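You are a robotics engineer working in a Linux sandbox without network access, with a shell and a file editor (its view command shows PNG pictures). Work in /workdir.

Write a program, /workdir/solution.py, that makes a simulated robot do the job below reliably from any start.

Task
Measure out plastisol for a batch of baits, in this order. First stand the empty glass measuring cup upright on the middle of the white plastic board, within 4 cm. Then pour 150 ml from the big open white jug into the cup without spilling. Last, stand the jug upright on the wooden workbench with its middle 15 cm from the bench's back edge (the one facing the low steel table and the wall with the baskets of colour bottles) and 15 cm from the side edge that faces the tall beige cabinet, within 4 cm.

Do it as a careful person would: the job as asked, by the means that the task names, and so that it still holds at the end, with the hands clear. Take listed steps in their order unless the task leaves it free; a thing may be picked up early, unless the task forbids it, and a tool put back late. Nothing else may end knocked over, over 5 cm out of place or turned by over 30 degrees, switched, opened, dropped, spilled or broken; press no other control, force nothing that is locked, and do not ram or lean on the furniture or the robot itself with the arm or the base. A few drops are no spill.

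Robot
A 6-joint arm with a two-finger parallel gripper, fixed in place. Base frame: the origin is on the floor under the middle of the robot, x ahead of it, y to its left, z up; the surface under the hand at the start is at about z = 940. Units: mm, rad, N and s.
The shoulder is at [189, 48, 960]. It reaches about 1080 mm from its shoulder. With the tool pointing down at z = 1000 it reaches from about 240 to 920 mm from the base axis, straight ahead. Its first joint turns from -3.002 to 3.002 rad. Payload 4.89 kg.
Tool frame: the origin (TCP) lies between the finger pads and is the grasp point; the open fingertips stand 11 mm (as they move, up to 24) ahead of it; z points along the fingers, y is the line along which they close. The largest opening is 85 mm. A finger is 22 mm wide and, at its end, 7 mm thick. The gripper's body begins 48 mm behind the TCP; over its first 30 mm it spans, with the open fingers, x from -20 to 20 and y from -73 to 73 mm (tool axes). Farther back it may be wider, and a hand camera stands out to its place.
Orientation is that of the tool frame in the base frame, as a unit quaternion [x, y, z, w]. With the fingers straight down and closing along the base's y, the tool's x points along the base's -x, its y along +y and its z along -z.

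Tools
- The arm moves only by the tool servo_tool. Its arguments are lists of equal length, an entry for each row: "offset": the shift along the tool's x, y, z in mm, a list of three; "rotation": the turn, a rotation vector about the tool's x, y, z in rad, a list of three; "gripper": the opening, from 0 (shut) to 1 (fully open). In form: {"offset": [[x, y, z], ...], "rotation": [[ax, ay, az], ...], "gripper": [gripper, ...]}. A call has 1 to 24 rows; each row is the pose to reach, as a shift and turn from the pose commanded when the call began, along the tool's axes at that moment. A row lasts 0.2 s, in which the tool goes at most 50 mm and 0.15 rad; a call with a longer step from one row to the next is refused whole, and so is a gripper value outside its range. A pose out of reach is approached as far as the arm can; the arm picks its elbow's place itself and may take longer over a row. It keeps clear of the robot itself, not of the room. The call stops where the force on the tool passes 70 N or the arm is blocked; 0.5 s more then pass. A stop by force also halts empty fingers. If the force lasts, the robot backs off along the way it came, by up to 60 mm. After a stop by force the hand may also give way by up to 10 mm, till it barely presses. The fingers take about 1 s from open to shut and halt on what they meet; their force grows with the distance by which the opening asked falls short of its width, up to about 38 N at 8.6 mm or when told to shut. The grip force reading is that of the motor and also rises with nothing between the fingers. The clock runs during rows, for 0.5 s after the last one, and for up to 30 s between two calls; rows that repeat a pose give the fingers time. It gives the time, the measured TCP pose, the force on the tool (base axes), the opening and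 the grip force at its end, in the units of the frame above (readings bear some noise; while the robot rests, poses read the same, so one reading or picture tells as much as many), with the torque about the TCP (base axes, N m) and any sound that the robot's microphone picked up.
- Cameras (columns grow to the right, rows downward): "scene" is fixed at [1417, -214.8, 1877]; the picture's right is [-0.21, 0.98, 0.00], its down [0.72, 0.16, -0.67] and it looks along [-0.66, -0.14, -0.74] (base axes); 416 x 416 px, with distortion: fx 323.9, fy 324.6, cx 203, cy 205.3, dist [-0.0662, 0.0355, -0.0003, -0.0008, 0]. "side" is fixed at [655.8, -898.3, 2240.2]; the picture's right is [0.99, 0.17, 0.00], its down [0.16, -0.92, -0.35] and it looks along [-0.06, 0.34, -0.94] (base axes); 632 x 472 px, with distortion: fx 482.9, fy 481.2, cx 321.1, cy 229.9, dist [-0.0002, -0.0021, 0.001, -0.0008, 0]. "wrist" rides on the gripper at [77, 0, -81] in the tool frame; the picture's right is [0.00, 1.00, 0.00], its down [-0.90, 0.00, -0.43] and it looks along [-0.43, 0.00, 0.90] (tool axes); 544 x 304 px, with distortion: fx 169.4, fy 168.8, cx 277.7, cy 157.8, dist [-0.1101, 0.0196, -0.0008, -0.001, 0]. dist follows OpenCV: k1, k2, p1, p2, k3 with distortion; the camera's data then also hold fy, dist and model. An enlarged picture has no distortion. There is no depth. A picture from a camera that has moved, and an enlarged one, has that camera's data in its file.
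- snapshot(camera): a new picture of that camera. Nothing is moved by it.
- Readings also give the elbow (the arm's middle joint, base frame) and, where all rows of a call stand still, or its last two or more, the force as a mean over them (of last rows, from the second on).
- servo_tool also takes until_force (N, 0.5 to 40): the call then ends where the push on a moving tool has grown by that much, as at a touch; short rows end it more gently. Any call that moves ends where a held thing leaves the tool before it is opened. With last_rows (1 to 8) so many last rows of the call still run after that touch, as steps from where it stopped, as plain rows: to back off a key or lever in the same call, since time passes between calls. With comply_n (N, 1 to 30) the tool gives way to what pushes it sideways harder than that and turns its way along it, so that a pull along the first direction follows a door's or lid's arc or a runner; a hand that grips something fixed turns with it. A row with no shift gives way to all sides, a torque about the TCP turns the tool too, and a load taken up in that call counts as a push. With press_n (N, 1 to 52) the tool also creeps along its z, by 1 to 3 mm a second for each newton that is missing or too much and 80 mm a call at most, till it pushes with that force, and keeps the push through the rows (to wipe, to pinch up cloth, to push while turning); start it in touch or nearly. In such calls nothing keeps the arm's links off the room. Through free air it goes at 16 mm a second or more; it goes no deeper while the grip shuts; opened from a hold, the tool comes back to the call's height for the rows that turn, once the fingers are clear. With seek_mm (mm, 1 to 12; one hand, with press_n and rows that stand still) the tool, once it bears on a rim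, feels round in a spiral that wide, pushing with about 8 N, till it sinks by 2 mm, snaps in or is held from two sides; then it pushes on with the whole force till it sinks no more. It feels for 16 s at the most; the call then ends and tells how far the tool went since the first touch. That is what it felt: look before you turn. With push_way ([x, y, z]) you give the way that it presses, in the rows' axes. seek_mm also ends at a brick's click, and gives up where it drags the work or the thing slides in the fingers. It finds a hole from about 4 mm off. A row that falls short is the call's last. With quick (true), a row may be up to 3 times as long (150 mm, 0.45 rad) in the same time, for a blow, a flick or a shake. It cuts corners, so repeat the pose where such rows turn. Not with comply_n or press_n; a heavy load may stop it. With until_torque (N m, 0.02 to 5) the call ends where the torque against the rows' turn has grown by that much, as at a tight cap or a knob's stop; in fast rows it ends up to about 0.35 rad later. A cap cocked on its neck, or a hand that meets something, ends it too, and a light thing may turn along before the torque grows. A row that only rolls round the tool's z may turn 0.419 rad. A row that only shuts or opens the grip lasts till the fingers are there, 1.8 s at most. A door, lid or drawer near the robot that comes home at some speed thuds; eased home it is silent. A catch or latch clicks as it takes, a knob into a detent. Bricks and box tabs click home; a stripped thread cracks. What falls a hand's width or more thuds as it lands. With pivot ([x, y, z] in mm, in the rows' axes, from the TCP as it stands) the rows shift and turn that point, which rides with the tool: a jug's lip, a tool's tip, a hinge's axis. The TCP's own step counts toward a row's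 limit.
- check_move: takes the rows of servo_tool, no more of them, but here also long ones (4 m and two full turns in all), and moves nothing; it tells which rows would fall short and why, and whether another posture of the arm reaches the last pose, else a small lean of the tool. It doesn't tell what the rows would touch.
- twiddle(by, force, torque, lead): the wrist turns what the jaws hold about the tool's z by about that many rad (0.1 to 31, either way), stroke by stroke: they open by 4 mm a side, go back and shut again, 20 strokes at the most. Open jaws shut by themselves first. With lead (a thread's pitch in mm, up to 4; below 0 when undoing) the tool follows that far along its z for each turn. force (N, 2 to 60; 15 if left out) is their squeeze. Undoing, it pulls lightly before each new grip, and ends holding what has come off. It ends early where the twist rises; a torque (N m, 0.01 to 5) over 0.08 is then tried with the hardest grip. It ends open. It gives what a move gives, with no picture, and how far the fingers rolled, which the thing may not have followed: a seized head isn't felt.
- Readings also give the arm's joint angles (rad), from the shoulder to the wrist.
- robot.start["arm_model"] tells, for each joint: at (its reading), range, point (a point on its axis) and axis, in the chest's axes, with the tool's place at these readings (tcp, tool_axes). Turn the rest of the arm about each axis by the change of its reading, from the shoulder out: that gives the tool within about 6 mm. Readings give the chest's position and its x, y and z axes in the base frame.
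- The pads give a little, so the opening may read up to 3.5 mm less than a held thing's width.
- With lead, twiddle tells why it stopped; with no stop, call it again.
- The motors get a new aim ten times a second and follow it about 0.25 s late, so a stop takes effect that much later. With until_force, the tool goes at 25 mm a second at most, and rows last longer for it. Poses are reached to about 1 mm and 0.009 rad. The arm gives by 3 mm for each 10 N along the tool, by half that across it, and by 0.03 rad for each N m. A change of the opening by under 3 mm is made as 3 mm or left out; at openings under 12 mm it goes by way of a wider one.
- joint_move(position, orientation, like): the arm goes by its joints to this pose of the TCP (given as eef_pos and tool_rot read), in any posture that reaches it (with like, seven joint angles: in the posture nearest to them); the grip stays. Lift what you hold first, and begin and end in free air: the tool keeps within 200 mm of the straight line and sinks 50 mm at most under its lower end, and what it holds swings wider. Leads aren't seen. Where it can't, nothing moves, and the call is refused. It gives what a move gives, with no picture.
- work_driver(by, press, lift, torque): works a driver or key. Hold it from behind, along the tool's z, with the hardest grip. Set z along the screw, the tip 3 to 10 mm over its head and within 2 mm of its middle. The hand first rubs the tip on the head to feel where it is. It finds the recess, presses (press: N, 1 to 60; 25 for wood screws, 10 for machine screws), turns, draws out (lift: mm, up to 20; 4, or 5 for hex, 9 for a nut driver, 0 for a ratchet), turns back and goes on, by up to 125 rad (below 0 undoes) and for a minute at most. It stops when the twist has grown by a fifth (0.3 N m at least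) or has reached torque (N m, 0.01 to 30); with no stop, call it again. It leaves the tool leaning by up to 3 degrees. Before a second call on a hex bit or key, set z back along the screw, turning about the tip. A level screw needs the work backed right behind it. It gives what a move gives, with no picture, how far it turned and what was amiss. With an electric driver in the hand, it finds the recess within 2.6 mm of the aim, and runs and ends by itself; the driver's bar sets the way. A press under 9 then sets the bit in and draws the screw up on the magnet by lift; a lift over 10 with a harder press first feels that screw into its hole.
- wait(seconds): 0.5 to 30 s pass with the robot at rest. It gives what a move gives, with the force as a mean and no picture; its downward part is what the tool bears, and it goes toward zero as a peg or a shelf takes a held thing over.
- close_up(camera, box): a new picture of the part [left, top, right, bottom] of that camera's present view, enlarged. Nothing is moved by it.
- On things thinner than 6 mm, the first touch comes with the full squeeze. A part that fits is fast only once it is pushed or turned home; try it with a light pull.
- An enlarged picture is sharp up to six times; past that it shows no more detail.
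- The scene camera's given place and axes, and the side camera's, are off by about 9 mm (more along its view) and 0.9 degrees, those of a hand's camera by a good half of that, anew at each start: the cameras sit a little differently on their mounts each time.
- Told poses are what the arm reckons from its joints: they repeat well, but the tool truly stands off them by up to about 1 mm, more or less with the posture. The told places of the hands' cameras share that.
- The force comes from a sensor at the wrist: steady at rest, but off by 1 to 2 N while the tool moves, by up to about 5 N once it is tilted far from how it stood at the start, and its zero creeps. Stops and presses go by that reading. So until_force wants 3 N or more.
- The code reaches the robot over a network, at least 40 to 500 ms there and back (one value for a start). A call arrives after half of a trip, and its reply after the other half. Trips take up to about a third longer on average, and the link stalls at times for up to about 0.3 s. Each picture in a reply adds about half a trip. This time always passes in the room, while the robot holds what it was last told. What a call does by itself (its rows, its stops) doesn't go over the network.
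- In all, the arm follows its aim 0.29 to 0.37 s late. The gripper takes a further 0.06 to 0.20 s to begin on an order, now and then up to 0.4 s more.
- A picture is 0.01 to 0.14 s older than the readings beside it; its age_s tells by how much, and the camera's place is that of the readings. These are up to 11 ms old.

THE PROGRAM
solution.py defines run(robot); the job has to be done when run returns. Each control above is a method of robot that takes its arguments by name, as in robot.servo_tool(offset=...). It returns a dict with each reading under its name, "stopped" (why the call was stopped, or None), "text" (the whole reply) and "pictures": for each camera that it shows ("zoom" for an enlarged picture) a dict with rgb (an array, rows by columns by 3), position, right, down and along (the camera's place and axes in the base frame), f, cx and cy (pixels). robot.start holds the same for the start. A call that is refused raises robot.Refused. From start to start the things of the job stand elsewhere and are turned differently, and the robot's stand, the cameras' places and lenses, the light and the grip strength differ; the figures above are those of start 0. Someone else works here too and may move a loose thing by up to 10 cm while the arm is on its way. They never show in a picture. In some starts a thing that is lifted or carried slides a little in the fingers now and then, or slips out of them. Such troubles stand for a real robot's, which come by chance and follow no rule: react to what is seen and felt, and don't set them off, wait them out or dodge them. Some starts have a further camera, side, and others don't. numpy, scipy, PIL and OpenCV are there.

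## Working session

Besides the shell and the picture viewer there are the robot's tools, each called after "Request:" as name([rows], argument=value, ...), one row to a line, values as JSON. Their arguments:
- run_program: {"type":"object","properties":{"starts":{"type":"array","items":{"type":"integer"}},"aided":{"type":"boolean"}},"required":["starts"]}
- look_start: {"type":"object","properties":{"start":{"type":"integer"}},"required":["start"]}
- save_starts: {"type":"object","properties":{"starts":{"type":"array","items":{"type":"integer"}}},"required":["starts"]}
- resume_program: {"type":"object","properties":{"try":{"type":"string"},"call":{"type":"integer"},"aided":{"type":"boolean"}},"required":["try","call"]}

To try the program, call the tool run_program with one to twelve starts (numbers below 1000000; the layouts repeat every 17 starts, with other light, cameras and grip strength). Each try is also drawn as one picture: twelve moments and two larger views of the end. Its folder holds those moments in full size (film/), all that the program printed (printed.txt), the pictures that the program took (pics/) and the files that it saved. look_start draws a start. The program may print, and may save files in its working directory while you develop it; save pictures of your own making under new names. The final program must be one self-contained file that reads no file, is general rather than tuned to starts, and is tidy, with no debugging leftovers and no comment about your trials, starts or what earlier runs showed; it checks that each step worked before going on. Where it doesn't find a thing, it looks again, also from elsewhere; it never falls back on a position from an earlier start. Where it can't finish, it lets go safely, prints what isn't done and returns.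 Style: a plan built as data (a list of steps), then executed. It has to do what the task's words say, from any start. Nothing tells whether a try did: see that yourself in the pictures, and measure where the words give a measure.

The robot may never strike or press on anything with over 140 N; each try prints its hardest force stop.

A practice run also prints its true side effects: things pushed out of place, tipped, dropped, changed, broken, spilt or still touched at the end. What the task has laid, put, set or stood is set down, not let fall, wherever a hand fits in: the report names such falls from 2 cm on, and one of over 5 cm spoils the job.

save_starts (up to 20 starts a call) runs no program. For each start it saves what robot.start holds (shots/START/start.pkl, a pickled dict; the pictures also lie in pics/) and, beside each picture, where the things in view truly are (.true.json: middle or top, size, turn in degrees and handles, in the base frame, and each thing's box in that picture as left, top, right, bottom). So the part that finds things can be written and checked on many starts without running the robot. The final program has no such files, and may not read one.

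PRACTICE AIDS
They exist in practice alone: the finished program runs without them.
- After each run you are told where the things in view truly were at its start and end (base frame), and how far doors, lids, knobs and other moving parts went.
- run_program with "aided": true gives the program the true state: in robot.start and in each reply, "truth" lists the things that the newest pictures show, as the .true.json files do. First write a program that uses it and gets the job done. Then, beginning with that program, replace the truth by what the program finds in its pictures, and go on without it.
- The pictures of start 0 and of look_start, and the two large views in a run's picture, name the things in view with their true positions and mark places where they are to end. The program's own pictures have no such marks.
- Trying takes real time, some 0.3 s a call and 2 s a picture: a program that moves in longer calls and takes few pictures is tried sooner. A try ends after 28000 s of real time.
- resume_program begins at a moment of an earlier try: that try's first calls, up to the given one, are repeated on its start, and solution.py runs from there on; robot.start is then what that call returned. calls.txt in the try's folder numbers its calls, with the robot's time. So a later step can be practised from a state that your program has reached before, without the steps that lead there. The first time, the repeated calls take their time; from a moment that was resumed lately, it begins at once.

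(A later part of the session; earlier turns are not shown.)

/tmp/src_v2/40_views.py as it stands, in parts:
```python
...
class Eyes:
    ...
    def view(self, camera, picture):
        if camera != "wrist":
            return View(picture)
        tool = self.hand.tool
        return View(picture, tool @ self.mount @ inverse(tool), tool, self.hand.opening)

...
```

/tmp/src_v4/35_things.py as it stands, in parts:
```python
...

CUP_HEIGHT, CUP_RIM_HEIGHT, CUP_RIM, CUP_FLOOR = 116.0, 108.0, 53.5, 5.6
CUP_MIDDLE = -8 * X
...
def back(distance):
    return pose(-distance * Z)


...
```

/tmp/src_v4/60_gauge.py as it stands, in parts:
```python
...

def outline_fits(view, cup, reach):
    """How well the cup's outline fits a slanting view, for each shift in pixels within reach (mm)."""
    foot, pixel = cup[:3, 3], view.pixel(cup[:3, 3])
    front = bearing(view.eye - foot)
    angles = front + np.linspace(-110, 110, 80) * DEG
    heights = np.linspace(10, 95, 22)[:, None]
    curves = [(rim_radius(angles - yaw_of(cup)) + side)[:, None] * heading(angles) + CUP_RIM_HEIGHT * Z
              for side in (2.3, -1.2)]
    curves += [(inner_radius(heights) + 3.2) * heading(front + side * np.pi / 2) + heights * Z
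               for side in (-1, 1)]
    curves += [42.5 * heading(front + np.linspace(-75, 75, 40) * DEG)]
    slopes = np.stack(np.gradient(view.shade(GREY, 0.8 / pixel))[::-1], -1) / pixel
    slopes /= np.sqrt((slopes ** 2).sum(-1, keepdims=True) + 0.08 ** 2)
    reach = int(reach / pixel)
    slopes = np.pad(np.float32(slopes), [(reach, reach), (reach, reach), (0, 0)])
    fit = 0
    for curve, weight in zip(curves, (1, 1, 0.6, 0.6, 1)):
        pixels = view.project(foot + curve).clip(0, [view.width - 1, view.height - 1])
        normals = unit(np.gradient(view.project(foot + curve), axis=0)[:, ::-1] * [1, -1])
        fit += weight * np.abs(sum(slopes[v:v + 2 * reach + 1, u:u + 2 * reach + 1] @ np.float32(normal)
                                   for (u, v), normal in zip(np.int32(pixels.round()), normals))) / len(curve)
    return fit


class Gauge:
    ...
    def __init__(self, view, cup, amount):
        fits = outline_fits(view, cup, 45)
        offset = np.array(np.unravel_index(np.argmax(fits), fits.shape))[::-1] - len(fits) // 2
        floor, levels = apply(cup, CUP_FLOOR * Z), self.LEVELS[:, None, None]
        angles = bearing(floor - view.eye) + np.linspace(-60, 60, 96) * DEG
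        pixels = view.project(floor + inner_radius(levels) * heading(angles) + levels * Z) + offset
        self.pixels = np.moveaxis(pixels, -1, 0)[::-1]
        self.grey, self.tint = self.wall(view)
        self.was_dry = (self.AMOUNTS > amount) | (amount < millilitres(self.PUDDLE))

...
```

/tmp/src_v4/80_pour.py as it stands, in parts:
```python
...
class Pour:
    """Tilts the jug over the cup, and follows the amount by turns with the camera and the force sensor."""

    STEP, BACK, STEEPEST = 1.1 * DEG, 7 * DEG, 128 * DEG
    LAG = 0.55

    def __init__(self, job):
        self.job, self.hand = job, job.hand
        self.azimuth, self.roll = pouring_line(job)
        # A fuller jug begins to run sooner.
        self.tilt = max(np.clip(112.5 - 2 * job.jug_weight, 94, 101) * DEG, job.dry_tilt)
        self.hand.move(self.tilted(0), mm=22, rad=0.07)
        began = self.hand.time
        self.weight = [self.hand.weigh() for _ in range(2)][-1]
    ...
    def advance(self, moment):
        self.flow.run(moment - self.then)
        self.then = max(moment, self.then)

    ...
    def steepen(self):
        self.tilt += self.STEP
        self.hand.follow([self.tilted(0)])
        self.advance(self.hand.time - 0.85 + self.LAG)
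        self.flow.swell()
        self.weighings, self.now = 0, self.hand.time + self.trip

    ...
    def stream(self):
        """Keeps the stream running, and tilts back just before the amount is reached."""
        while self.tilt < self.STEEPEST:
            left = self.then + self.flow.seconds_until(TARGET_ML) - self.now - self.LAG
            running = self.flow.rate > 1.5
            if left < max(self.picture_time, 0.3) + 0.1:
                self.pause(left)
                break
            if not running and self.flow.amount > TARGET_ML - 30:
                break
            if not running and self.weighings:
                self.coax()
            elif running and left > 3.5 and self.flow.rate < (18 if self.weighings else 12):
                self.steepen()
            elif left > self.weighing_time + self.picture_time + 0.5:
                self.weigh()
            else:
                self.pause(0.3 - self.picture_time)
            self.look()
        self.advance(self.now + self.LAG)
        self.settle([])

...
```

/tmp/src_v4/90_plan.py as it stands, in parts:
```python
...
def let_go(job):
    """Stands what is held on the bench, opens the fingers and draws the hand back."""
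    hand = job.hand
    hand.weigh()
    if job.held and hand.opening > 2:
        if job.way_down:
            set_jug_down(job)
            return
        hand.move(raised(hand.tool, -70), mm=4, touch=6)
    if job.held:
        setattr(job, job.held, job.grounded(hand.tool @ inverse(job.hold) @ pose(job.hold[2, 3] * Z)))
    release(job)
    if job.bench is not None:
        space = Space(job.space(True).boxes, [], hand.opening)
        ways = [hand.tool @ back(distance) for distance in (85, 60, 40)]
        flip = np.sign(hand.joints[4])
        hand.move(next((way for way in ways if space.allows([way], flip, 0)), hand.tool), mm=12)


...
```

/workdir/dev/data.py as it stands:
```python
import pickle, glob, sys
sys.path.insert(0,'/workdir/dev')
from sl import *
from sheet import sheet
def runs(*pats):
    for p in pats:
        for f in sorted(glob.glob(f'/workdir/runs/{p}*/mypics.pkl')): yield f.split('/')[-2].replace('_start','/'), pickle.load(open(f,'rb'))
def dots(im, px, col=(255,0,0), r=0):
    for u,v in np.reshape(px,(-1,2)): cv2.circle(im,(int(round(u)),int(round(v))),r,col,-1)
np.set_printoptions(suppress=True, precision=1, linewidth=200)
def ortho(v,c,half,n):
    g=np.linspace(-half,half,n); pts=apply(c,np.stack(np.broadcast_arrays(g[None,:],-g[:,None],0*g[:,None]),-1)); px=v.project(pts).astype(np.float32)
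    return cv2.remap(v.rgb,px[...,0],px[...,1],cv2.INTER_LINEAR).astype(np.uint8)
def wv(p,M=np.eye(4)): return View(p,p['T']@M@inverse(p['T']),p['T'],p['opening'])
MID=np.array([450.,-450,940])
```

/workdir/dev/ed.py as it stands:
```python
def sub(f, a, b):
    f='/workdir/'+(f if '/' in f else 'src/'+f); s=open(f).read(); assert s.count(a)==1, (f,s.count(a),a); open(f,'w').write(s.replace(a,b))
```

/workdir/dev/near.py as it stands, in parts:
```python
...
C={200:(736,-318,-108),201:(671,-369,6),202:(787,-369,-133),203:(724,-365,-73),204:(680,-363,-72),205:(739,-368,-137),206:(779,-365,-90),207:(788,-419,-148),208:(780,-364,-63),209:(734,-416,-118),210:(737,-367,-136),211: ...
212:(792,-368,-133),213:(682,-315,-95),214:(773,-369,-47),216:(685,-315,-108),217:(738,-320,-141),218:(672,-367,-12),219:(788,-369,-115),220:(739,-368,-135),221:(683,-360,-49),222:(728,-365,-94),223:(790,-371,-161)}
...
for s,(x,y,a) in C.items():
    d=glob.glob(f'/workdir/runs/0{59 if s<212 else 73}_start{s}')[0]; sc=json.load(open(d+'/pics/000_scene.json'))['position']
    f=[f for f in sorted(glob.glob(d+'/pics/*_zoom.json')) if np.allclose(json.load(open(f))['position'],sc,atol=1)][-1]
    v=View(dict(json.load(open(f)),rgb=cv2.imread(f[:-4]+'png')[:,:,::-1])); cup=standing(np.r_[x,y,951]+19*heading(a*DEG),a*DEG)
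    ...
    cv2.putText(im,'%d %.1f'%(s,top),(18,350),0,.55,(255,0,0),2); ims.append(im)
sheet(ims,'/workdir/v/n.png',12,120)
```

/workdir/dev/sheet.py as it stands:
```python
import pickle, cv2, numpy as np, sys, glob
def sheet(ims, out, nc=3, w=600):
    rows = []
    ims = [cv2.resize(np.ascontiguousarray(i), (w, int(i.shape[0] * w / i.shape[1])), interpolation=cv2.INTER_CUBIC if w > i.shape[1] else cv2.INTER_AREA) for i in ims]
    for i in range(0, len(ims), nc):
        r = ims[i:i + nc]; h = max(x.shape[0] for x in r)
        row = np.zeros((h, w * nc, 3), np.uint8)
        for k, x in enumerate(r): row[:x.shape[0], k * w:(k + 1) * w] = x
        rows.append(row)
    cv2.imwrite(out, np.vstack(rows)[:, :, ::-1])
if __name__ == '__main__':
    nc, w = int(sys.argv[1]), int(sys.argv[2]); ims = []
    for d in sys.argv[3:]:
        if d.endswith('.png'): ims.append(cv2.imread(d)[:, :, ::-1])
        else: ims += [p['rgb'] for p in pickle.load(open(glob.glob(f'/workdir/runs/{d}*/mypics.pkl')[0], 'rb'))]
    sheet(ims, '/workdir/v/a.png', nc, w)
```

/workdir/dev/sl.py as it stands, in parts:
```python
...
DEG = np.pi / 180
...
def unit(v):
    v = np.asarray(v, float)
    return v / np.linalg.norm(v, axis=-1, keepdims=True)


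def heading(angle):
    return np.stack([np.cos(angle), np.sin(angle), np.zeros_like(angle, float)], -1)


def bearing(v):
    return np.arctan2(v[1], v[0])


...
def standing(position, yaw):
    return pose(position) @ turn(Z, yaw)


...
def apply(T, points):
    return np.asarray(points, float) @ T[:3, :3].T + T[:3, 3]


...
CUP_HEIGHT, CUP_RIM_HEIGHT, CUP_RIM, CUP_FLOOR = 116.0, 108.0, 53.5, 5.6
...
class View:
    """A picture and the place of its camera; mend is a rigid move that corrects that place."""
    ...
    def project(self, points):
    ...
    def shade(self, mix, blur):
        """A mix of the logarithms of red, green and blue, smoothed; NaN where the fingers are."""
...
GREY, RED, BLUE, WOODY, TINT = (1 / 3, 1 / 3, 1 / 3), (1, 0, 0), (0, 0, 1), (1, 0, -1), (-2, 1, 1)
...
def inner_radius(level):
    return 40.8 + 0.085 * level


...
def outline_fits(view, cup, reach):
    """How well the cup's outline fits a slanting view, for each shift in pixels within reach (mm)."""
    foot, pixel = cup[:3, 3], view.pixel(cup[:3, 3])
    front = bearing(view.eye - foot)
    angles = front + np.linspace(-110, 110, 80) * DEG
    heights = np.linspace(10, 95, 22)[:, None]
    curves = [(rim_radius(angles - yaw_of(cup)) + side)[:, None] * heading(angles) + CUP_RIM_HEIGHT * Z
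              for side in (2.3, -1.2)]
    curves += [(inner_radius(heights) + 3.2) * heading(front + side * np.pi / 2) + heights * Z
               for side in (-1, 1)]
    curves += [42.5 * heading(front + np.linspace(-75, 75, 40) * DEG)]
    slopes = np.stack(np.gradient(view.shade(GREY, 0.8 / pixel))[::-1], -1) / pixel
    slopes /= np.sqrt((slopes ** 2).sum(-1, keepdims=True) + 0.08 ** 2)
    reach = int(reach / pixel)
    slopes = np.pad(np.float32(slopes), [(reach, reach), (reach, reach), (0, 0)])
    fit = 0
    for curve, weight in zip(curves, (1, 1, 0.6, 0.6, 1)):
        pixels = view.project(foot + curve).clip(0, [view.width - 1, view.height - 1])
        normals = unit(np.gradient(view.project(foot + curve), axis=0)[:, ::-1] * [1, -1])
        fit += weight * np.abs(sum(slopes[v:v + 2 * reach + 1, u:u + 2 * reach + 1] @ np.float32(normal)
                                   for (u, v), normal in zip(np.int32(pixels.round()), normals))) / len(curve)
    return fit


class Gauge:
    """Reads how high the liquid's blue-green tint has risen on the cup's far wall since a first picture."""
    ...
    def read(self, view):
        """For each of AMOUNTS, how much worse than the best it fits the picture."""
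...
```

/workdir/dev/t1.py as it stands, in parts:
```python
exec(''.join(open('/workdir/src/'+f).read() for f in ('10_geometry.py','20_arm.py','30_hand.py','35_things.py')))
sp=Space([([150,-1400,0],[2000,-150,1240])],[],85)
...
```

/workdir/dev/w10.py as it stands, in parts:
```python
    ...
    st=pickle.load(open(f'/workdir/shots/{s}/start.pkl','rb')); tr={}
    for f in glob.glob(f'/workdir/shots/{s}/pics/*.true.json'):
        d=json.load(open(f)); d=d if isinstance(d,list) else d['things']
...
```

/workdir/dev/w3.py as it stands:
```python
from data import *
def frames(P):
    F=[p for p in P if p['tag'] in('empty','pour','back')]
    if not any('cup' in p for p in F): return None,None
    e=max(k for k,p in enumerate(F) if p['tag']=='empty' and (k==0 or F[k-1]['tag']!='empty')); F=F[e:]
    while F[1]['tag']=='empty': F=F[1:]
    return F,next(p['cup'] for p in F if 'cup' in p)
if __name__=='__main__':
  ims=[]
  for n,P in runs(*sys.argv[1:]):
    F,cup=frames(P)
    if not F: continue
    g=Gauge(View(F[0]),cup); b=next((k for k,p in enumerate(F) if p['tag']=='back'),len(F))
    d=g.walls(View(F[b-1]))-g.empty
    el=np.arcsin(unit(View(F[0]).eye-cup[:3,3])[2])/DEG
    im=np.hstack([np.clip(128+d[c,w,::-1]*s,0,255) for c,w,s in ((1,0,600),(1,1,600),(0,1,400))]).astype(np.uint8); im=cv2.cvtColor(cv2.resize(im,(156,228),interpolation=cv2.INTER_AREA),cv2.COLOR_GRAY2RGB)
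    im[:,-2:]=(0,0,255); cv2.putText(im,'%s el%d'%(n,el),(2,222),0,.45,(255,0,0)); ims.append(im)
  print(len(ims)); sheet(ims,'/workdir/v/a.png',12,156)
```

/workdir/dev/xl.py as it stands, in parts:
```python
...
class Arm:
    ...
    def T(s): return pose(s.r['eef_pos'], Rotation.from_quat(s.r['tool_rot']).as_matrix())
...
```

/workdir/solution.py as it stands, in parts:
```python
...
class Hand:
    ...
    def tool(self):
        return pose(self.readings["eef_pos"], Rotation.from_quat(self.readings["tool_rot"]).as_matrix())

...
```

```bash
cd /workdir/dev && cat > ds.py <<'E'
from data import *
from w3 import frames
import json,re
src=open('near.py').read(); exec(src[src.index('C={'):src.index('ims=[]')])
D={}; T=json.load(open('true.json')); T9=dict(zip(range(200,212),[151,144,141,146,142,141,136,164,148,143,149,140]))
for n,P in runs('052','053'):
    F,cup=frames(P)
    if F and T.get(n,0)>50: D[n]=([{k:v for k,v in p.items() if k in('rgb','position','right','down','along','f','cx','cy','age_s')} for p in F[:1]+F[1:][-22:]],cup,T[n]+2.5)
for s,(x,y,a) in C.items():
    d=glob.glob(f'/workdir/runs/0{59 if s<212 else 73}_start{s}')[0]; sc=json.load(open(d+'/pics/000_scene.json'))['position']
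    fs=[f for f in sorted(glob.glob(d+'/pics/*_zoom.json')) if np.allclose(json.load(open(f))['position'],sc,atol=1)]
    fl=json.load(open(fs[-1]))['f']; fs=[f for f in fs if json.load(open(f))['f']==fl]; fs=fs[:1]+fs[1:][-22:]
    D[str(s)]=([dict(json.load(open(f)),rgb=cv2.imread(f[:-4]+'png')[:,:,::-1].copy()) for f in fs],standing(np.r_[x,y,951]+19*heading(a*DEG),a*DEG),T9.get(s))
pickle.dump(D,open('ds.pkl','wb'))
for n,(F,cup,t) in D.items():
    g=Gauge(View(F[0]),cup,0); A=[g.AMOUNTS[g.read(View(p)).argmin()] for p in F[1:]]
    print(n,F[0]['rgb'].shape[:2],' '.join('%.0f'%a for a in A if a>25),'T',t)
E
python ds.py
```

```text
052/128 (416, 416) 49 75 105 126 132 141 146 T 158.5
052/133 (416, 416) 89 145 T 142.5
052/141 (416, 416) 40 64 93 118 126 132 T 132.5
052/153 (416, 416) 125 197 212 T 203.5
052/158 (416, 416) 26 59 77 101 119 132 133 135 139 141 145 T 148.5
052/170 (416, 416) 25 44 64 77 99 110 129 130 135 138 142 T 159.5
052/21 (416, 416) 38 59 81 96 120 149 155 T 164.5
052/42 (416, 416) 28 43 66 91 109 126 133 142 T 139.5
053/100 (416, 416) 26 49 77 96 119 139 146 T 145.5
053/102 (416, 416) 49 68 88 105 126 139 142 T 150.5
053/109 (416, 416) 28 82 120 142 T 147.5
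053/115 (416, 416) 41 64 92 119 138 146 T 145.5
053/121 (416, 416) 49 80 103 129 133 143 T 142.5
053/122 (416, 416) 47 71 101 118 122 130 135 142 T 164.5
053/124 (416, 416) 32 64 89 130 136 149 T 156.5
053/137 (416, 416) 47 85 105 123 126 125 132 133 151 T 149.5
053/140 (416, 416) 66 88 103 120 135 139 136 T 137.5
053/153 (416, 416) 25 32 47 77 93 119 126 129 133 145 T 145.5
200 (416, 416) 25 81 85 92 119 125 128 132 135 138 142 148 T 151
201 (416, 416) 26 41 84 110 138 142 146 149 158 T 144
202 (416, 416) 99 125 138 139 143 146 T 141
203 (416, 416) 34 62 81 98 125 128 133 136 143 146 T 146
204 (416, 416) 67 95 115 129 138 139 142 143 143 T 142
205 (416, 416) 34 66 92 113 125 128 132 136 139 143 T 141
206 (416, 416) 25 82 116 122 128 132 136 142 T 136
207 (416, 416) 28 66 84 105 126 155 164 T 164
208 (416, 416) 41 64 85 110 133 141 152 T 148
209 (416, 416) 25 67 91 115 132 136 138 141 143 T 143
210 (416, 416) 28 95 109 118 145 161 T 149
211 (416, 416) 30 49 82 101 128 132 135 139 146 T 140
212 (416, 416) 64 93 116 130 142 145 146 149 151 T None
213 (416, 416) 68 93 113 129 136 146 152 T None
214 (416, 416) 26 64 92 109 135 142 T None
216 (416, 416) 29 78 96 113 132 138 142 148 T None
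217 (416, 416) 30 47 75 106 126 132 135 138 145 T None
218 (416, 416) 26 38 59 77 103 118 129 132 132 141 146 T None
219 (416, 416) 33 75 99 130 138 148 T None
220 (416, 416) 52 86 108 120 135 135 138 141 142 142 143 145 146 148 148 151 152 152 151 T None
221 (416, 416) 47 82 108 129 133 143 T None
222 (416, 416) 48 85 103 118 136 141 148 T None
223 (416, 416) 33 82 113 146 154 T None
```

```bash
cd /workdir/dev && cat > n2.py <<'E'
from data import *
D=pickle.load(open('ds.pkl','rb')); LV=Gauge.LEVELS; W={}
for n,(F,cup,t) in D.items():
    v=View(F[0]); g=Gauge(v,cup,0)
    fits=outline_fits(v,cup,45); off=np.array(np.unravel_index(np.argmax(fits),fits.shape))[::-1]-len(fits)//2
    floor=apply(cup,CUP_FLOOR*Z); an=bearing(v.eye-floor)+np.linspace(-45,45,91)*DEG; l=LV[:,None,None]
    px=np.moveaxis(v.project(floor+inner_radius(l)*heading(an)+l*Z)+off,-1,0)[::-1]
    fr=[]
    for p in F:
        w=View(p); fr.append((LV[g.read(w).argmin()],ndimage.map_coordinates(w.shade(GREY,.7),px,order=1,mode='nearest')))
    W[n]=(fr[:1]+[f for f in fr[1:] if f[0]>7],t,np.arcsin(unit(v.eye-floor)[2])/DEG)
pickle.dump(W,open('nw.pkl','wb'))
ims=[]
for n,(fr,t,el) in W.items():
    row=[]
    for far,g in [fr[k] for k in np.linspace(1,len(fr)-1,4).round().astype(int)]:
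        d=ndimage.gaussian_filter(g,(1,2),order=(1,0))/.25; im=np.repeat(np.uint8(128+127*np.tanh(d/.03))[...,None],3,2)[:190].copy()
        r=int((far+8)/.25); im[min(r,189),:8]=(255,0,0); im[32,:8]=(255,0,0); row.append(im[::-1,::2])
    im=np.ascontiguousarray(np.hstack(row)); cv2.putText(im,n,(60,14),0,.5,(255,0,0),2); ims.append(im)
sheet(ims,'/workdir/v/n.png',9,184)
E
python n2.py
```

```text
(no output)
```

View /workdir/v/n.png

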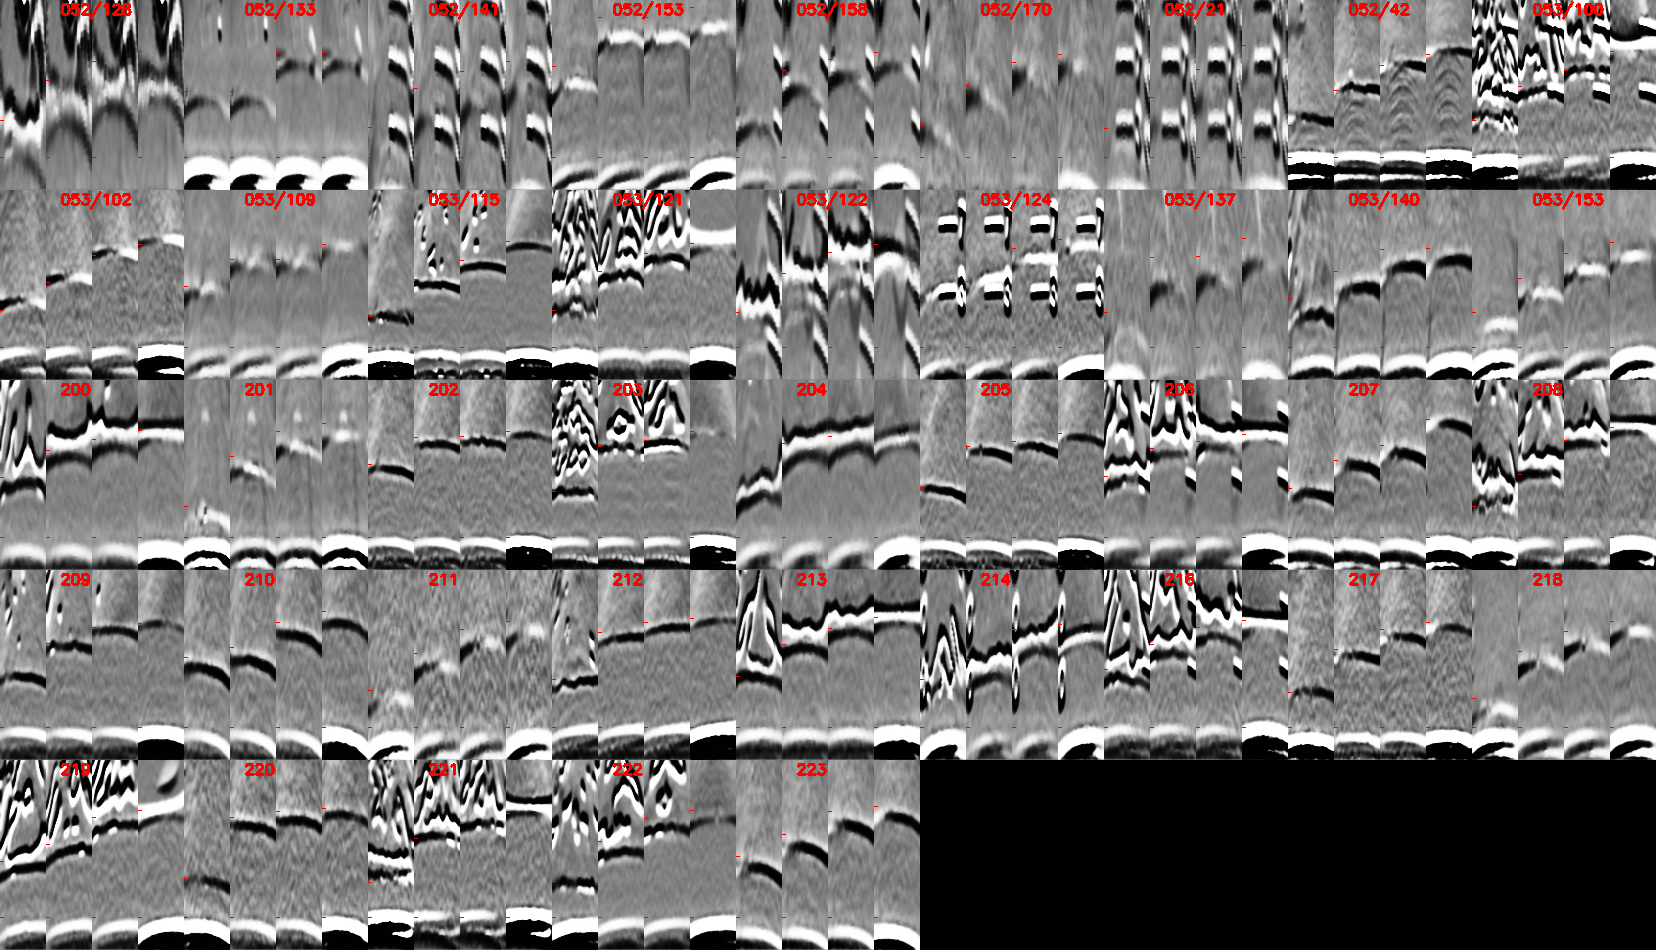

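```bash
cd /workdir/dev && cat > n3.py <<'E'
from data import *
W=pickle.load(open('nw.pkl','rb')); LV=Gauge.LEVELS
def slopes(g): return ndimage.gaussian_filter(g[:,20:71],(1.5,2),order=(1,0))/.25
def depth(g,ref,far):
    d=slopes(g); bot=np.where(LV<4,np.median(d,1),0); b=bot.argmax()
    if b<2 or bot[b]<0.02: return np.nan
    e=np.ma.median(np.ma.masked_array(np.abs(d),ref),1).filled(0); h=LV-LV[b]
    ok=(e==ndimage.maximum_filter(e,7))&(e>max(0.008,3*np.median(e[(h>4)&(h<far)])))&(h>far-3.5)&(h<far+6.5)
    return h[ok][0] if ok.any() else np.nan
rows=[]
for n,(fr,t,el) in W.items():
    ref=ndimage.maximum_filter(np.abs(slopes(fr[0][1]))>0.06,(9,3))
    o=[depth(g,ref,far)-far for far,g in fr[1:]]; far=fr[-1][0]
    tl=np.interp(t,Gauge.AMOUNTS,LV)-far if t else np.nan
    print('%-8s el%.0f T%5.1f rest%5.1f med%5.1f |'%(n,el,tl,o[-1],np.nanmedian(o[:-1])),' '.join('%.1f'%x for x in o[:-1][:9])); rows.append((el,tl,o[-1],np.nanmedian(o[:-1])))
R=np.array(rows)
for k in (2,3):
    m=np.isfinite(R[:,[1,k]]).all(1); print(m.sum(),'far sd',R[m,1].std().round(2),'diff',(R[m,k]-R[m,1]).mean().round(2),(R[m,k]-R[m,1]).std().round(2))
E
python -W ignore n3.py
```

```text
052/128  el67 T  2.1 rest  nan med  nan | nan nan nan nan nan nan
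052/133  el58 T -0.4 rest -1.0 med -0.2 | -0.2
052/141  el64 T  0.1 rest  nan med  nan | nan nan nan nan nan
052/153  el52 T -1.4 rest -3.0 med  1.1 | 2.5 -0.2
052/158  el61 T  0.6 rest  0.5 med -0.6 | nan -0.2 0.0 -0.8 -1.0 -1.5 -0.2 -1.0 -0.5
052/170  el62 T  3.0 rest  4.0 med  nan | nan nan nan nan nan nan nan nan nan
052/21   el64 T  1.6 rest  1.8 med  3.0 | 3.0 nan nan nan nan nan
052/42   el35 T -0.4 rest  0.5 med  0.2 | 2.2 1.5 0.2 0.2 -0.5 -0.5
053/100  el43 T -0.2 rest  2.2 med -1.2 | 1.5 -3.0 -2.5 -0.8 -1.2
053/102  el42 T  1.5 rest  1.8 med  2.1 | 3.5 2.8 2.0 2.2 1.8 1.2
053/109  el55 T  0.9 rest  1.0 med  5.8 | 5.2 6.2
053/115  el33 T -0.2 rest  0.8 med -1.5 | 2.5 2.2 -1.5 -1.5 -2.2
053/121  el45 T -0.2 rest  3.2 med  0.8 | 1.2 -0.2 0.8 0.8 -2.2
053/122  el64 T  3.8 rest  nan med  nan | nan nan nan nan nan nan nan
053/124  el40 T  1.2 rest  2.5 med  4.2 | 5.2 5.2 3.2 1.8
053/137  el61 T -0.2 rest -1.0 med  nan | nan nan nan nan nan nan nan nan
053/140  el52 T  0.2 rest  0.5 med -0.8 | -0.8 -0.2 -1.0 -0.5 -1.0 -0.8
053/153  el52 T  0.1 rest -1.5 med  2.8 | -0.5 2.8 2.8 2.8 2.8 2.5 2.5
200      el52 T  0.5 rest  2.5 med  1.1 | 1.8 2.0 0.8 1.5 1.0 1.2 1.2 1.0 1.0
201      el53 T -2.4 rest -1.8 med  2.1 | nan 3.2 3.2 2.0 2.2 2.0 1.8
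202      el37 T -0.9 rest  0.2 med -2.5 | 0.0 -3.2 -2.5 -2.5 -2.0
203      el36 T -0.1 rest  1.2 med -1.0 | -1.0 -0.8 -1.5 0.8 1.0 -1.0 -1.0 -2.5
204      el55 T -0.3 rest -1.0 med -0.5 | 0.0 -0.5 -0.2 -0.5 -0.2 -0.5 -0.8 -1.0
205      el37 T -0.4 rest  0.8 med -0.9 | 1.2 -1.0 -0.8 -1.2 -1.5 0.5 -1.8 0.8
206      el48 T -1.0 rest  1.2 med -0.8 | -1.2 -1.0 -0.2 -1.2 -0.5 -0.2
207      el47 T  0.0 rest  0.5 med  0.5 | 0.5 0.5 0.8 0.0 -0.2
208      el43 T -0.7 rest  0.2 med -0.2 | 3.0 -1.5 -0.5 -1.8 0.2 0.0
209      el39 T -0.1 rest  1.5 med  0.2 | -0.8 -1.5 -1.5 0.5 0.2 0.5 0.5
210      el50 T -2.0 rest -1.0 med -1.1 | -0.2 -1.2 -1.0 -1.2
211      el52 T -1.1 rest  0.5 med -0.8 | nan 0.2 -0.8 -0.8 -0.5 -0.8 -1.0
212      el37 T  nan rest -0.8 med -0.9 | 0.2 -2.2 -2.5 -2.8 -1.0 -0.8 -0.8 -0.8
213      el50 T  nan rest -0.2 med  0.4 | 1.8 -1.2 -1.8 0.5 0.5 0.2
214      el55 T  nan rest -1.0 med -1.9 | 3.0 -1.5 -2.2 -2.8
216      el47 T  nan rest  0.0 med -1.8 | -1.8 -1.2 -2.2 -1.5 -1.8 -2.8
217      el38 T  nan rest  1.2 med  0.5 | 3.2 0.0 -1.5 -2.0 0.8 0.5 0.5
218      el50 T  nan rest -1.0 med -1.4 | nan 0.5 -0.8 -1.5 -1.0 -2.2 -2.2 -1.2 -2.5
219      el43 T  nan rest  0.0 med  0.4 | -1.8 1.0 0.5 0.2
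220      el47 T  nan rest  0.2 med -0.2 | 1.5 0.2 0.0 0.0 -0.5 0.0 -0.2 -0.2 -0.8
221      el42 T  nan rest -0.8 med -0.8 | 2.2 0.5 -2.0 -0.8 -3.0
222      el39 T  nan rest -0.5 med -2.2 | 0.5 -1.5 -3.2 -1.0 -3.0 -3.0
223      el49 T  nan rest  0.8 med  1.0 | 1.2 1.0 0.2
27 far sd 1.1 diff 0.72 1.15
25 far sd 0.96 diff 0.68 1.67
```

```bash
cd /workdir/dev && cat > n4.py <<'E'
import sl, inspect
from data import *
D=pickle.load(open('ds.pkl','rb')); T2=dict(zip('212 213 214 216 217 218 219 220 221 222 223'.split(),[144,152,128,144,145,138,151,146,137,136,153]))
src=inspect.getsource(sl.outline_fits)
def ev(tag):
    R=[]
    for n,(F,cup,t) in D.items():
        v=View(F[0]); g=Gauge(v,cup,0); R.append((np.arcsin(unit(v.eye-cup[:3,3])[2])/DEG,g.AMOUNTS[g.read(View(F[-1])).argmin()]-(t or T2[n])))
    R=np.array(R); print(tag,' | '.join('el%d-%d n%d %.1f sd %.1f'%(a,b,m.sum(),R[m,1].mean(),R[m,1].std()) for a,b in((30,44),(44,56),(56,70),(30,70)) for m in [(R[:,0]>=a)&(R[:,0]<b)]))
for w in (sys.argv[1:] or ['(1, 1, 0.6, 0.6, 1)','(1, 1, 0.6, 0.6, 0)','(1, 0, 0.6, 0.6, 0)','(0, 1, 0.6, 0.6, 0.3)','(1, 1, 0.6, 0.6, 3)']):
    exec(src.replace('(1, 1, 0.6, 0.6, 1)',w),sl.__dict__); ev(w)
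E
python -W ignore n4.py
```

```text
(1, 1, 0.6, 0.6, 1) el30-44 n15 1.6 sd 5.1 | el44-56 n18 3.9 sd 5.6 | el56-70 n8 -7.7 sd 8.6 | el30-70 n41 0.8 sd 7.5
(1, 1, 0.6, 0.6, 0) el30-44 n15 2.1 sd 6.1 | el44-56 n18 2.0 sd 4.6 | el56-70 n8 -12.1 sd 7.8 | el30-70 n41 -0.7 sd 8.2
(1, 0, 0.6, 0.6, 0) el30-44 n15 -1.6 sd 9.3 | el44-56 n18 7.3 sd 16.0 | el56-70 n8 19.3 sd 51.8 | el30-70 n41 6.4 sd 26.9
(0, 1, 0.6, 0.6, 0.3) el30-44 n15 0.2 sd 6.0 | el44-56 n18 3.6 sd 4.8 | el56-70 n8 42.6 sd 38.5 | el30-70 n41 10.0 sd 23.9
(1, 1, 0.6, 0.6, 3) el30-44 n15 0.6 sd 4.8 | el44-56 n18 1.2 sd 11.2 | el56-70 n8 -6.8 sd 14.1 | el30-70 n41 -0.6 sd 10.6
```

```bash
cd /workdir/dev && python - <<'E'
from ed import sub
sub('35_things.py','53.5, 5.6','53.5, 6.1')
sub('60_gauge.py','''def outline_fits(view, cup, reach):''','''def seeming_floor(view, cup):
    """Where the cup's floor seems to lie against its outline: lower in a very steep view."""
    x, y, z = view.eye - cup[:3, 3]
    return apply(cup, (CUP_FLOOR - np.interp(z / np.hypot(x, y), [1.5, 2.3], [0, 3])) * Z)


def outline_fits(view, cup, reach):''')
sub('60_gauge.py','floor, levels = apply(cup, CUP_FLOOR * Z), self.LEVELS','floor, levels = seeming_floor(view, cup), self.LEVELS')
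sub('80_pour.py','    LAG = 0.55\n','    SWELL_LAG, STOP_LAG = 0.55, 0.4\n')
sub('80_pour.py','- 0.85 + self.LAG)','- 0.85 + self.SWELL_LAG)')
sub('80_pour.py','- self.now - self.LAG','- self.now - self.STOP_LAG')
sub('80_pour.py','self.advance(self.now + self.LAG)','self.advance(self.now + self.STOP_LAG)')
sub('90_plan.py','''opens the fingers and draws the hand back."""''','''opens the fingers and, if they point down, draws them back."""''')
sub('90_plan.py','    if job.bench is not None:\n','    if job.bench is not None and hand.tool[2, 2] < -0.5:\n')
E
cd .. && ./mk.sh && grep -n "LAG" solution.py && awk 'length>110' solution.py; cd dev && python -W ignore n4.py '(1, 1, 0.6, 0.6, 1)'
```

```text
1359:    SWELL_LAG, STOP_LAG = 0.55, 0.4
1407:        self.advance(self.hand.time - 0.85 + self.SWELL_LAG)
1423:            left = self.then + self.flow.seconds_until(TARGET_ML) - self.now - self.STOP_LAG
1439:        self.advance(self.now + self.STOP_LAG)
(1, 1, 0.6, 0.6, 1) el30-44 n15 -1.2 sd 5.1 | el44-56 n18 1.2 sd 5.5 | el56-70 n8 -1.9 sd 7.3 | el30-70 n41 -0.3 sd 5.9
```

Request:
run_program(starts=[224,225,226,227,228,229,230,231,232,233,234,235])

```text
start 224: the program ran to its end; ended at 226 s after 147 calls; force stops 0; side effects: none; picture: runs/074_start224/film.png
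truly, at the start (base frame, mm): measuring cup middle [370.0, -550.0, 998.0], turned 0.0 degrees; white board top [780.0, -422.0, 950.0], turned 0.0 degrees; plastisol jug middle [394.0, -376.0, 1084.0], turned 7.0 degrees; workbench top top [770.0, -680.0, 940.0], turned 0.0 degrees
truly, at the end (base frame, mm): measuring cup middle [785.0, -412.0, 1009.0], turned -78.0 degrees; white board top [780.0, -422.0, 950.0], turned 0.0 degrees; plastisol jug middle [432.0, -453.0, 1084.0], turned -165.0 degrees; workbench top top [770.0, -680.0, 940.0], turned 0.0 degrees
Could not bring the jug over the cup: stopped in row 4: the held thing left the tool; the commanded pose is now the measured one.
Could not bring the jug over the cup: stopped in row 11: the held thing left the tool; the commanded pose is now the measured one.
Done: about 150 ml poured; the cup stands 10 mm and the jug 1 mm from their places.

start 225: the program ran to its end; ended at 193 s after 118 calls; force stops 0; side effects: none; picture: runs/074_start225/film.png
truly, at the start (base frame, mm): measuring cup middle [370.0, -500.0, 998.0], turned 0.0 degrees; white board top [780.0, -372.0, 950.0], turned 0.0 degrees; plastisol jug middle [364.0, -325.0, 1084.0], turned -77.0 degrees; workbench top top [770.0, -630.0, 940.0], turned 0.0 degrees
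truly, at the end (base frame, mm): measuring cup middle [776.0, -362.0, 1009.0], turned -51.0 degrees; white board top [780.0, -372.0, 950.0], turned 0.0 degrees; plastisol jug middle [431.0, -405.0, 1084.0], turned -165.0 degrees; workbench top top [770.0, -630.0, 940.0], turned 0.0 degrees
Done: about 147 ml poured; the cup stands 6 mm and the jug 2 mm from their places.

start 226: the program ran to its end; ended at 227 s after 159 calls; force stops 0; side effects: none; picture: runs/074_start226/film.png
truly, at the start (base frame, mm): measuring cup middle [320.0, -550.0, 998.0], turned 0.0 degrees; white board top [730.0, -422.0, 950.0], turned 0.0 degrees; plastisol jug middle [349.0, -374.0, 1084.0], turned -93.0 degrees; workbench top top [720.0, -680.0, 940.0], turned 0.0 degrees
truly, at the end (base frame, mm): measuring cup middle [740.0, -424.0, 1009.0], turned -160.0 degrees; white board top [730.0, -422.0, 950.0], turned 0.0 degrees; plastisol jug middle [383.0, -455.0, 1084.0], turned -165.0 degrees; workbench top top [720.0, -680.0, 940.0], turned 0.0 degrees
Could not stand the cup on the middle of the board: the cup has been moved.
Could not stand the cup on the middle of the board: the cup is not where it was.
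Done: about 149 ml poured; the cup stands 7 mm and the jug 2 mm from their places.

start 227: the program ran to its end; ended at 176 s after 115 calls; force stops 0; side effects: none; picture: runs/074_start227/film.png
truly, at the start (base frame, mm): measuring cup middle [320.0, -500.0, 998.0], turned 0.0 degrees; white board top [730.0, -372.0, 950.0], turned 0.0 degrees; plastisol jug middle [407.0, -336.0, 1084.0], turned 3.0 degrees; workbench top top [720.0, -630.0, 940.0], turned 0.0 degrees
truly, at the end (base frame, mm): measuring cup middle [726.0, -364.0, 1009.0], turned -84.0 degrees; white board top [730.0, -372.0, 950.0], turned 0.0 degrees; plastisol jug middle [382.0, -403.0, 1084.0], turned -166.0 degrees; workbench top top [720.0, -630.0, 940.0], turned 0.0 degrees
Done: about 147 ml poured; the cup stands 6 mm and the jug 1 mm from their places.

start 228: the program ran to its end; ended at 305 s after 200 calls; force stops 0; side effects: jug tipped; jug was dropped, not set down; picture: runs/074_start228/film.png
truly, at the start (base frame, mm): measuring cup middle [270.0, -450.0, 998.0], turned 0.0 degrees; white board top [680.0, -322.0, 950.0], turned 0.0 degrees; plastisol jug middle [287.0, -286.0, 1084.0], turned 17.0 degrees; workbench top top [670.0, -580.0, 940.0], turned 0.0 degrees
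truly, at the end (base frame, mm): measuring cup middle [692.0, -317.0, 1009.0], turned -154.0 degrees; white board top [680.0, -322.0, 950.0], turned 0.0 degrees; plastisol jug middle [695.0, -526.0, 1041.0], turned 7.0 degrees; workbench top top [670.0, -580.0, 940.0], turned 0.0 degrees
Could not pour 150 ml into the cup: stopped in row 5: the held thing left the tool; the commanded pose is now the measured one.
Could not stand the jug 15 cm from the bench's back and side edges: the jug is not where it was.
Could not find the bench, the board, the cup and the jug: the jug is not to be seen.
Could not find the bench, the board, the cup and the jug: the jug is not to be seen.
Could not find the bench, the board, the cup and the jug: the jug is not to be seen.
Could not find the bench, the board, the cup and the jug: the jug is not to be seen.
Could not find the bench, the board, the cup and the jug: the jug is not to be seen.
Not done: find the bench, the board, the cup and the jug; stand the jug 15 cm from the bench's back and side edges; check both places and take the hand away. The cup holds about 148 ml.

start 229: the program ran to its end; ended at 198 s after 132 calls; force stops 0; side effects: none; picture: runs/074_start229/film.png
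truly, at the start (base frame, mm): measuring cup middle [370.0, -500.0, 998.0], turned 0.0 degrees; white board top [780.0, -372.0, 950.0], turned 0.0 degrees; plastisol jug middle [474.0, -336.0, 1084.0], turned 12.0 degrees; workbench top top [770.0, -630.0, 940.0], turned 0.0 degrees
truly, at the end (base frame, mm): measuring cup middle [789.0, -368.0, 1009.0], turned -122.0 degrees; white board top [780.0, -372.0, 950.0], turned 0.0 degrees; plastisol jug middle [436.0, -406.0, 1084.0], turned -165.0 degrees; workbench top top [770.0, -630.0, 940.0], turned 0.0 degrees
Could not stand the cup on the middle of the board: the fingers met the cup on their way in.
Done: about 149 ml poured; the cup stands 9 mm and the jug 3 mm from their places.

start 230: the program ran to its end; ended at 174 s after 118 calls; force stops 0; side effects: none; picture: runs/074_start230/film.png
truly, at the start (base frame, mm): measuring cup middle [270.0, -450.0, 998.0], turned 0.0 degrees; white board top [680.0, -322.0, 950.0], turned 0.0 degrees; plastisol jug middle [370.0, -281.0, 1084.0], turned 165.0 degrees; workbench top top [670.0, -580.0, 940.0], turned 0.0 degrees; brown stonefly middle [342.0, -650.0, 947.0], turned 170.0 degrees; brown stonefly middle [384.0, -658.0, 947.0], turned 150.0 degrees; jug cap middle [380.0, -831.0, 1012.0], turned 0.0 degrees
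truly, at the end (base frame, mm): measuring cup middle [680.0, -314.0, 1009.0], turned -96.0 degrees; white board top [680.0, -322.0, 950.0], turned 0.0 degrees; plastisol jug middle [332.0, -360.0, 1084.0], turned -120.0 degrees; workbench top top [670.0, -580.0, 940.0], turned 0.0 degrees; plastic board middle [680.0, -322.0, 945.0], turned 0.0 degrees
Done: about 149 ml poured; the cup stands 6 mm and the jug 6 mm from their places.

start 231: the program ran to its end; ended at 220 s after 135 calls; force stops 0; side effects: none; picture: runs/074_start231/film.png
truly, at the start (base frame, mm): measuring cup middle [370.0, -500.0, 998.0], turned 0.0 degrees; white board top [780.0, -372.0, 950.0], turned 0.0 degrees; plastisol jug middle [461.0, -325.0, 1084.0], turned 4.0 degrees; workbench top top [770.0, -630.0, 940.0], turned 0.0 degrees
truly, at the end (base frame, mm): measuring cup middle [788.0, -372.0, 1009.0], turned -141.0 degrees; white board top [780.0, -372.0, 950.0], turned 0.0 degrees; plastisol jug middle [437.0, -407.0, 1084.0], turned -166.0 degrees; workbench top top [770.0, -630.0, 940.0], turned 0.0 degrees
Could not bring the jug over the cup: the jug has slid in the fingers.
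Done: about 148 ml poured; the cup stands 10 mm and the jug 3 mm from their places.

start 232: the program ran to its end; ended at 189 s after 122 calls; force stops 0; side effects: none; picture: runs/074_start232/film.png
truly, at the start (base frame, mm): measuring cup middle [320.0, -500.0, 998.0], turned 0.0 degrees; white board top [730.0, -372.0, 950.0], turned 0.0 degrees; plastisol jug middle [381.0, -339.0, 1084.0], turned -82.0 degrees; workbench top top [720.0, -630.0, 940.0], turned 0.0 degrees
truly, at the end (base frame, mm): measuring cup middle [740.0, -370.0, 1009.0], turned -150.0 degrees; white board top [730.0, -372.0, 950.0], turned 0.0 degrees; plastisol jug middle [382.0, -405.0, 1084.0], turned -164.0 degrees; workbench top top [720.0, -630.0, 940.0], turned 0.0 degrees
Done: about 148 ml poured; the cup stands 5 mm and the jug 2 mm from their places.

start 233: the program ran to its end; ended at 233 s after 120 calls; force stops 0; side effects: none; picture: runs/074_start233/film.png
truly, at the start (base frame, mm): measuring cup middle [270.0, -450.0, 998.0], turned 0.0 degrees; white board top [680.0, -322.0, 950.0], turned 0.0 degrees; plastisol jug middle [369.0, -292.0, 1084.0], turned -2.0 degrees; workbench top top [670.0, -580.0, 940.0], turned 0.0 degrees
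truly, at the end (base frame, mm): measuring cup middle [679.0, -314.0, 1009.0], turned -105.0 degrees; white board top [680.0, -322.0, 950.0], turned 0.0 degrees; plastisol jug middle [331.0, -355.0, 1084.0], turned -120.0 degrees; workbench top top [670.0, -580.0, 940.0], turned 0.0 degrees; plastic board middle [680.0, -322.0, 945.0], turned 0.0 degrees
Could not stand the jug 15 cm from the bench's back and side edges: row 1 steps farther than a row can; nothing moved.
Done: about 150 ml poured; the cup stands 9 mm and the jug 2 mm from their places.

start 234: the program ran to its end; ended at 333 s after 215 calls; force stops 0; side effects: jug tipped; jug was dropped, not set down; picture: runs/074_start234/film.png
truly, at the start (base frame, mm): measuring cup middle [320.0, -450.0, 998.0], turned 0.0 degrees; white board top [730.0, -322.0, 950.0], turned 0.0 degrees; plastisol jug middle [395.0, -292.0, 1084.0], turned -98.0 degrees; workbench top top [720.0, -580.0, 940.0], turned 0.0 degrees; brown stonefly middle [392.0, -650.0, 947.0], turned 170.0 degrees; brown stonefly middle [434.0, -658.0, 947.0], turned 150.0 degrees
truly, at the end (base frame, mm): measuring cup middle [735.0, -315.0, 1009.0], turned -105.0 degrees; white board top [730.0, -322.0, 950.0], turned 0.0 degrees; plastisol jug middle [420.0, -293.0, 1019.0], turned -89.0 degrees; workbench top top [720.0, -580.0, 940.0], turned 0.0 degrees
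Could not bring the jug over the cup: stopped in row 4: the held thing left the tool; the commanded pose is now the measured one.
Could not stand the jug 15 cm from the bench's back and side edges: stopped in row 5: the held thing left the tool; the commanded pose is now the measured one.
Could not stand the jug 15 cm from the bench's back and side edges: the jug is not where it was.
Could not find the bench, the board, the cup and the jug: the jug is not to be seen.
Could not find the bench, the board, the cup and the jug: the jug is not to be seen.
Could not find the bench, the board, the cup and the jug: the jug is not to be seen.
Could not find the bench, the board, the cup and the jug: the jug is not to be seen.
Could not find the bench, the board, the cup and the jug: the jug is not to be seen.
Not done: find the bench, the board, the cup and the jug; stand the jug 15 cm from the bench's back and side edges; check both places and take the hand away. The cup holds about 148 ml.

start 235: the program ran to its end; ended at 232 s after 111 calls; force stops 0; side effects: none; picture: runs/074_start235/film.png
truly, at the start (base frame, mm): measuring cup middle [270.0, -500.0, 998.0], turned 0.0 degrees; white board top [680.0, -372.0, 950.0], turned 0.0 degrees; plastisol jug middle [261.0, -323.0, 1084.0], turned -10.0 degrees; workbench top top [670.0, -630.0, 940.0], turned 0.0 degrees
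truly, at the end (base frame, mm): measuring cup middle [685.0, -367.0, 1009.0], turned -131.0 degrees; white board top [680.0, -372.0, 950.0], turned 0.0 degrees; plastisol jug middle [332.0, -406.0, 1084.0], turned -150.0 degrees; workbench top top [670.0, -630.0, 940.0], turned 0.0 degrees; plastic board middle [680.0, -372.0, 945.0], turned 0.0 degrees
Done: about 148 ml poured; the cup stands 5 mm and the jug 4 mm from their places.
```

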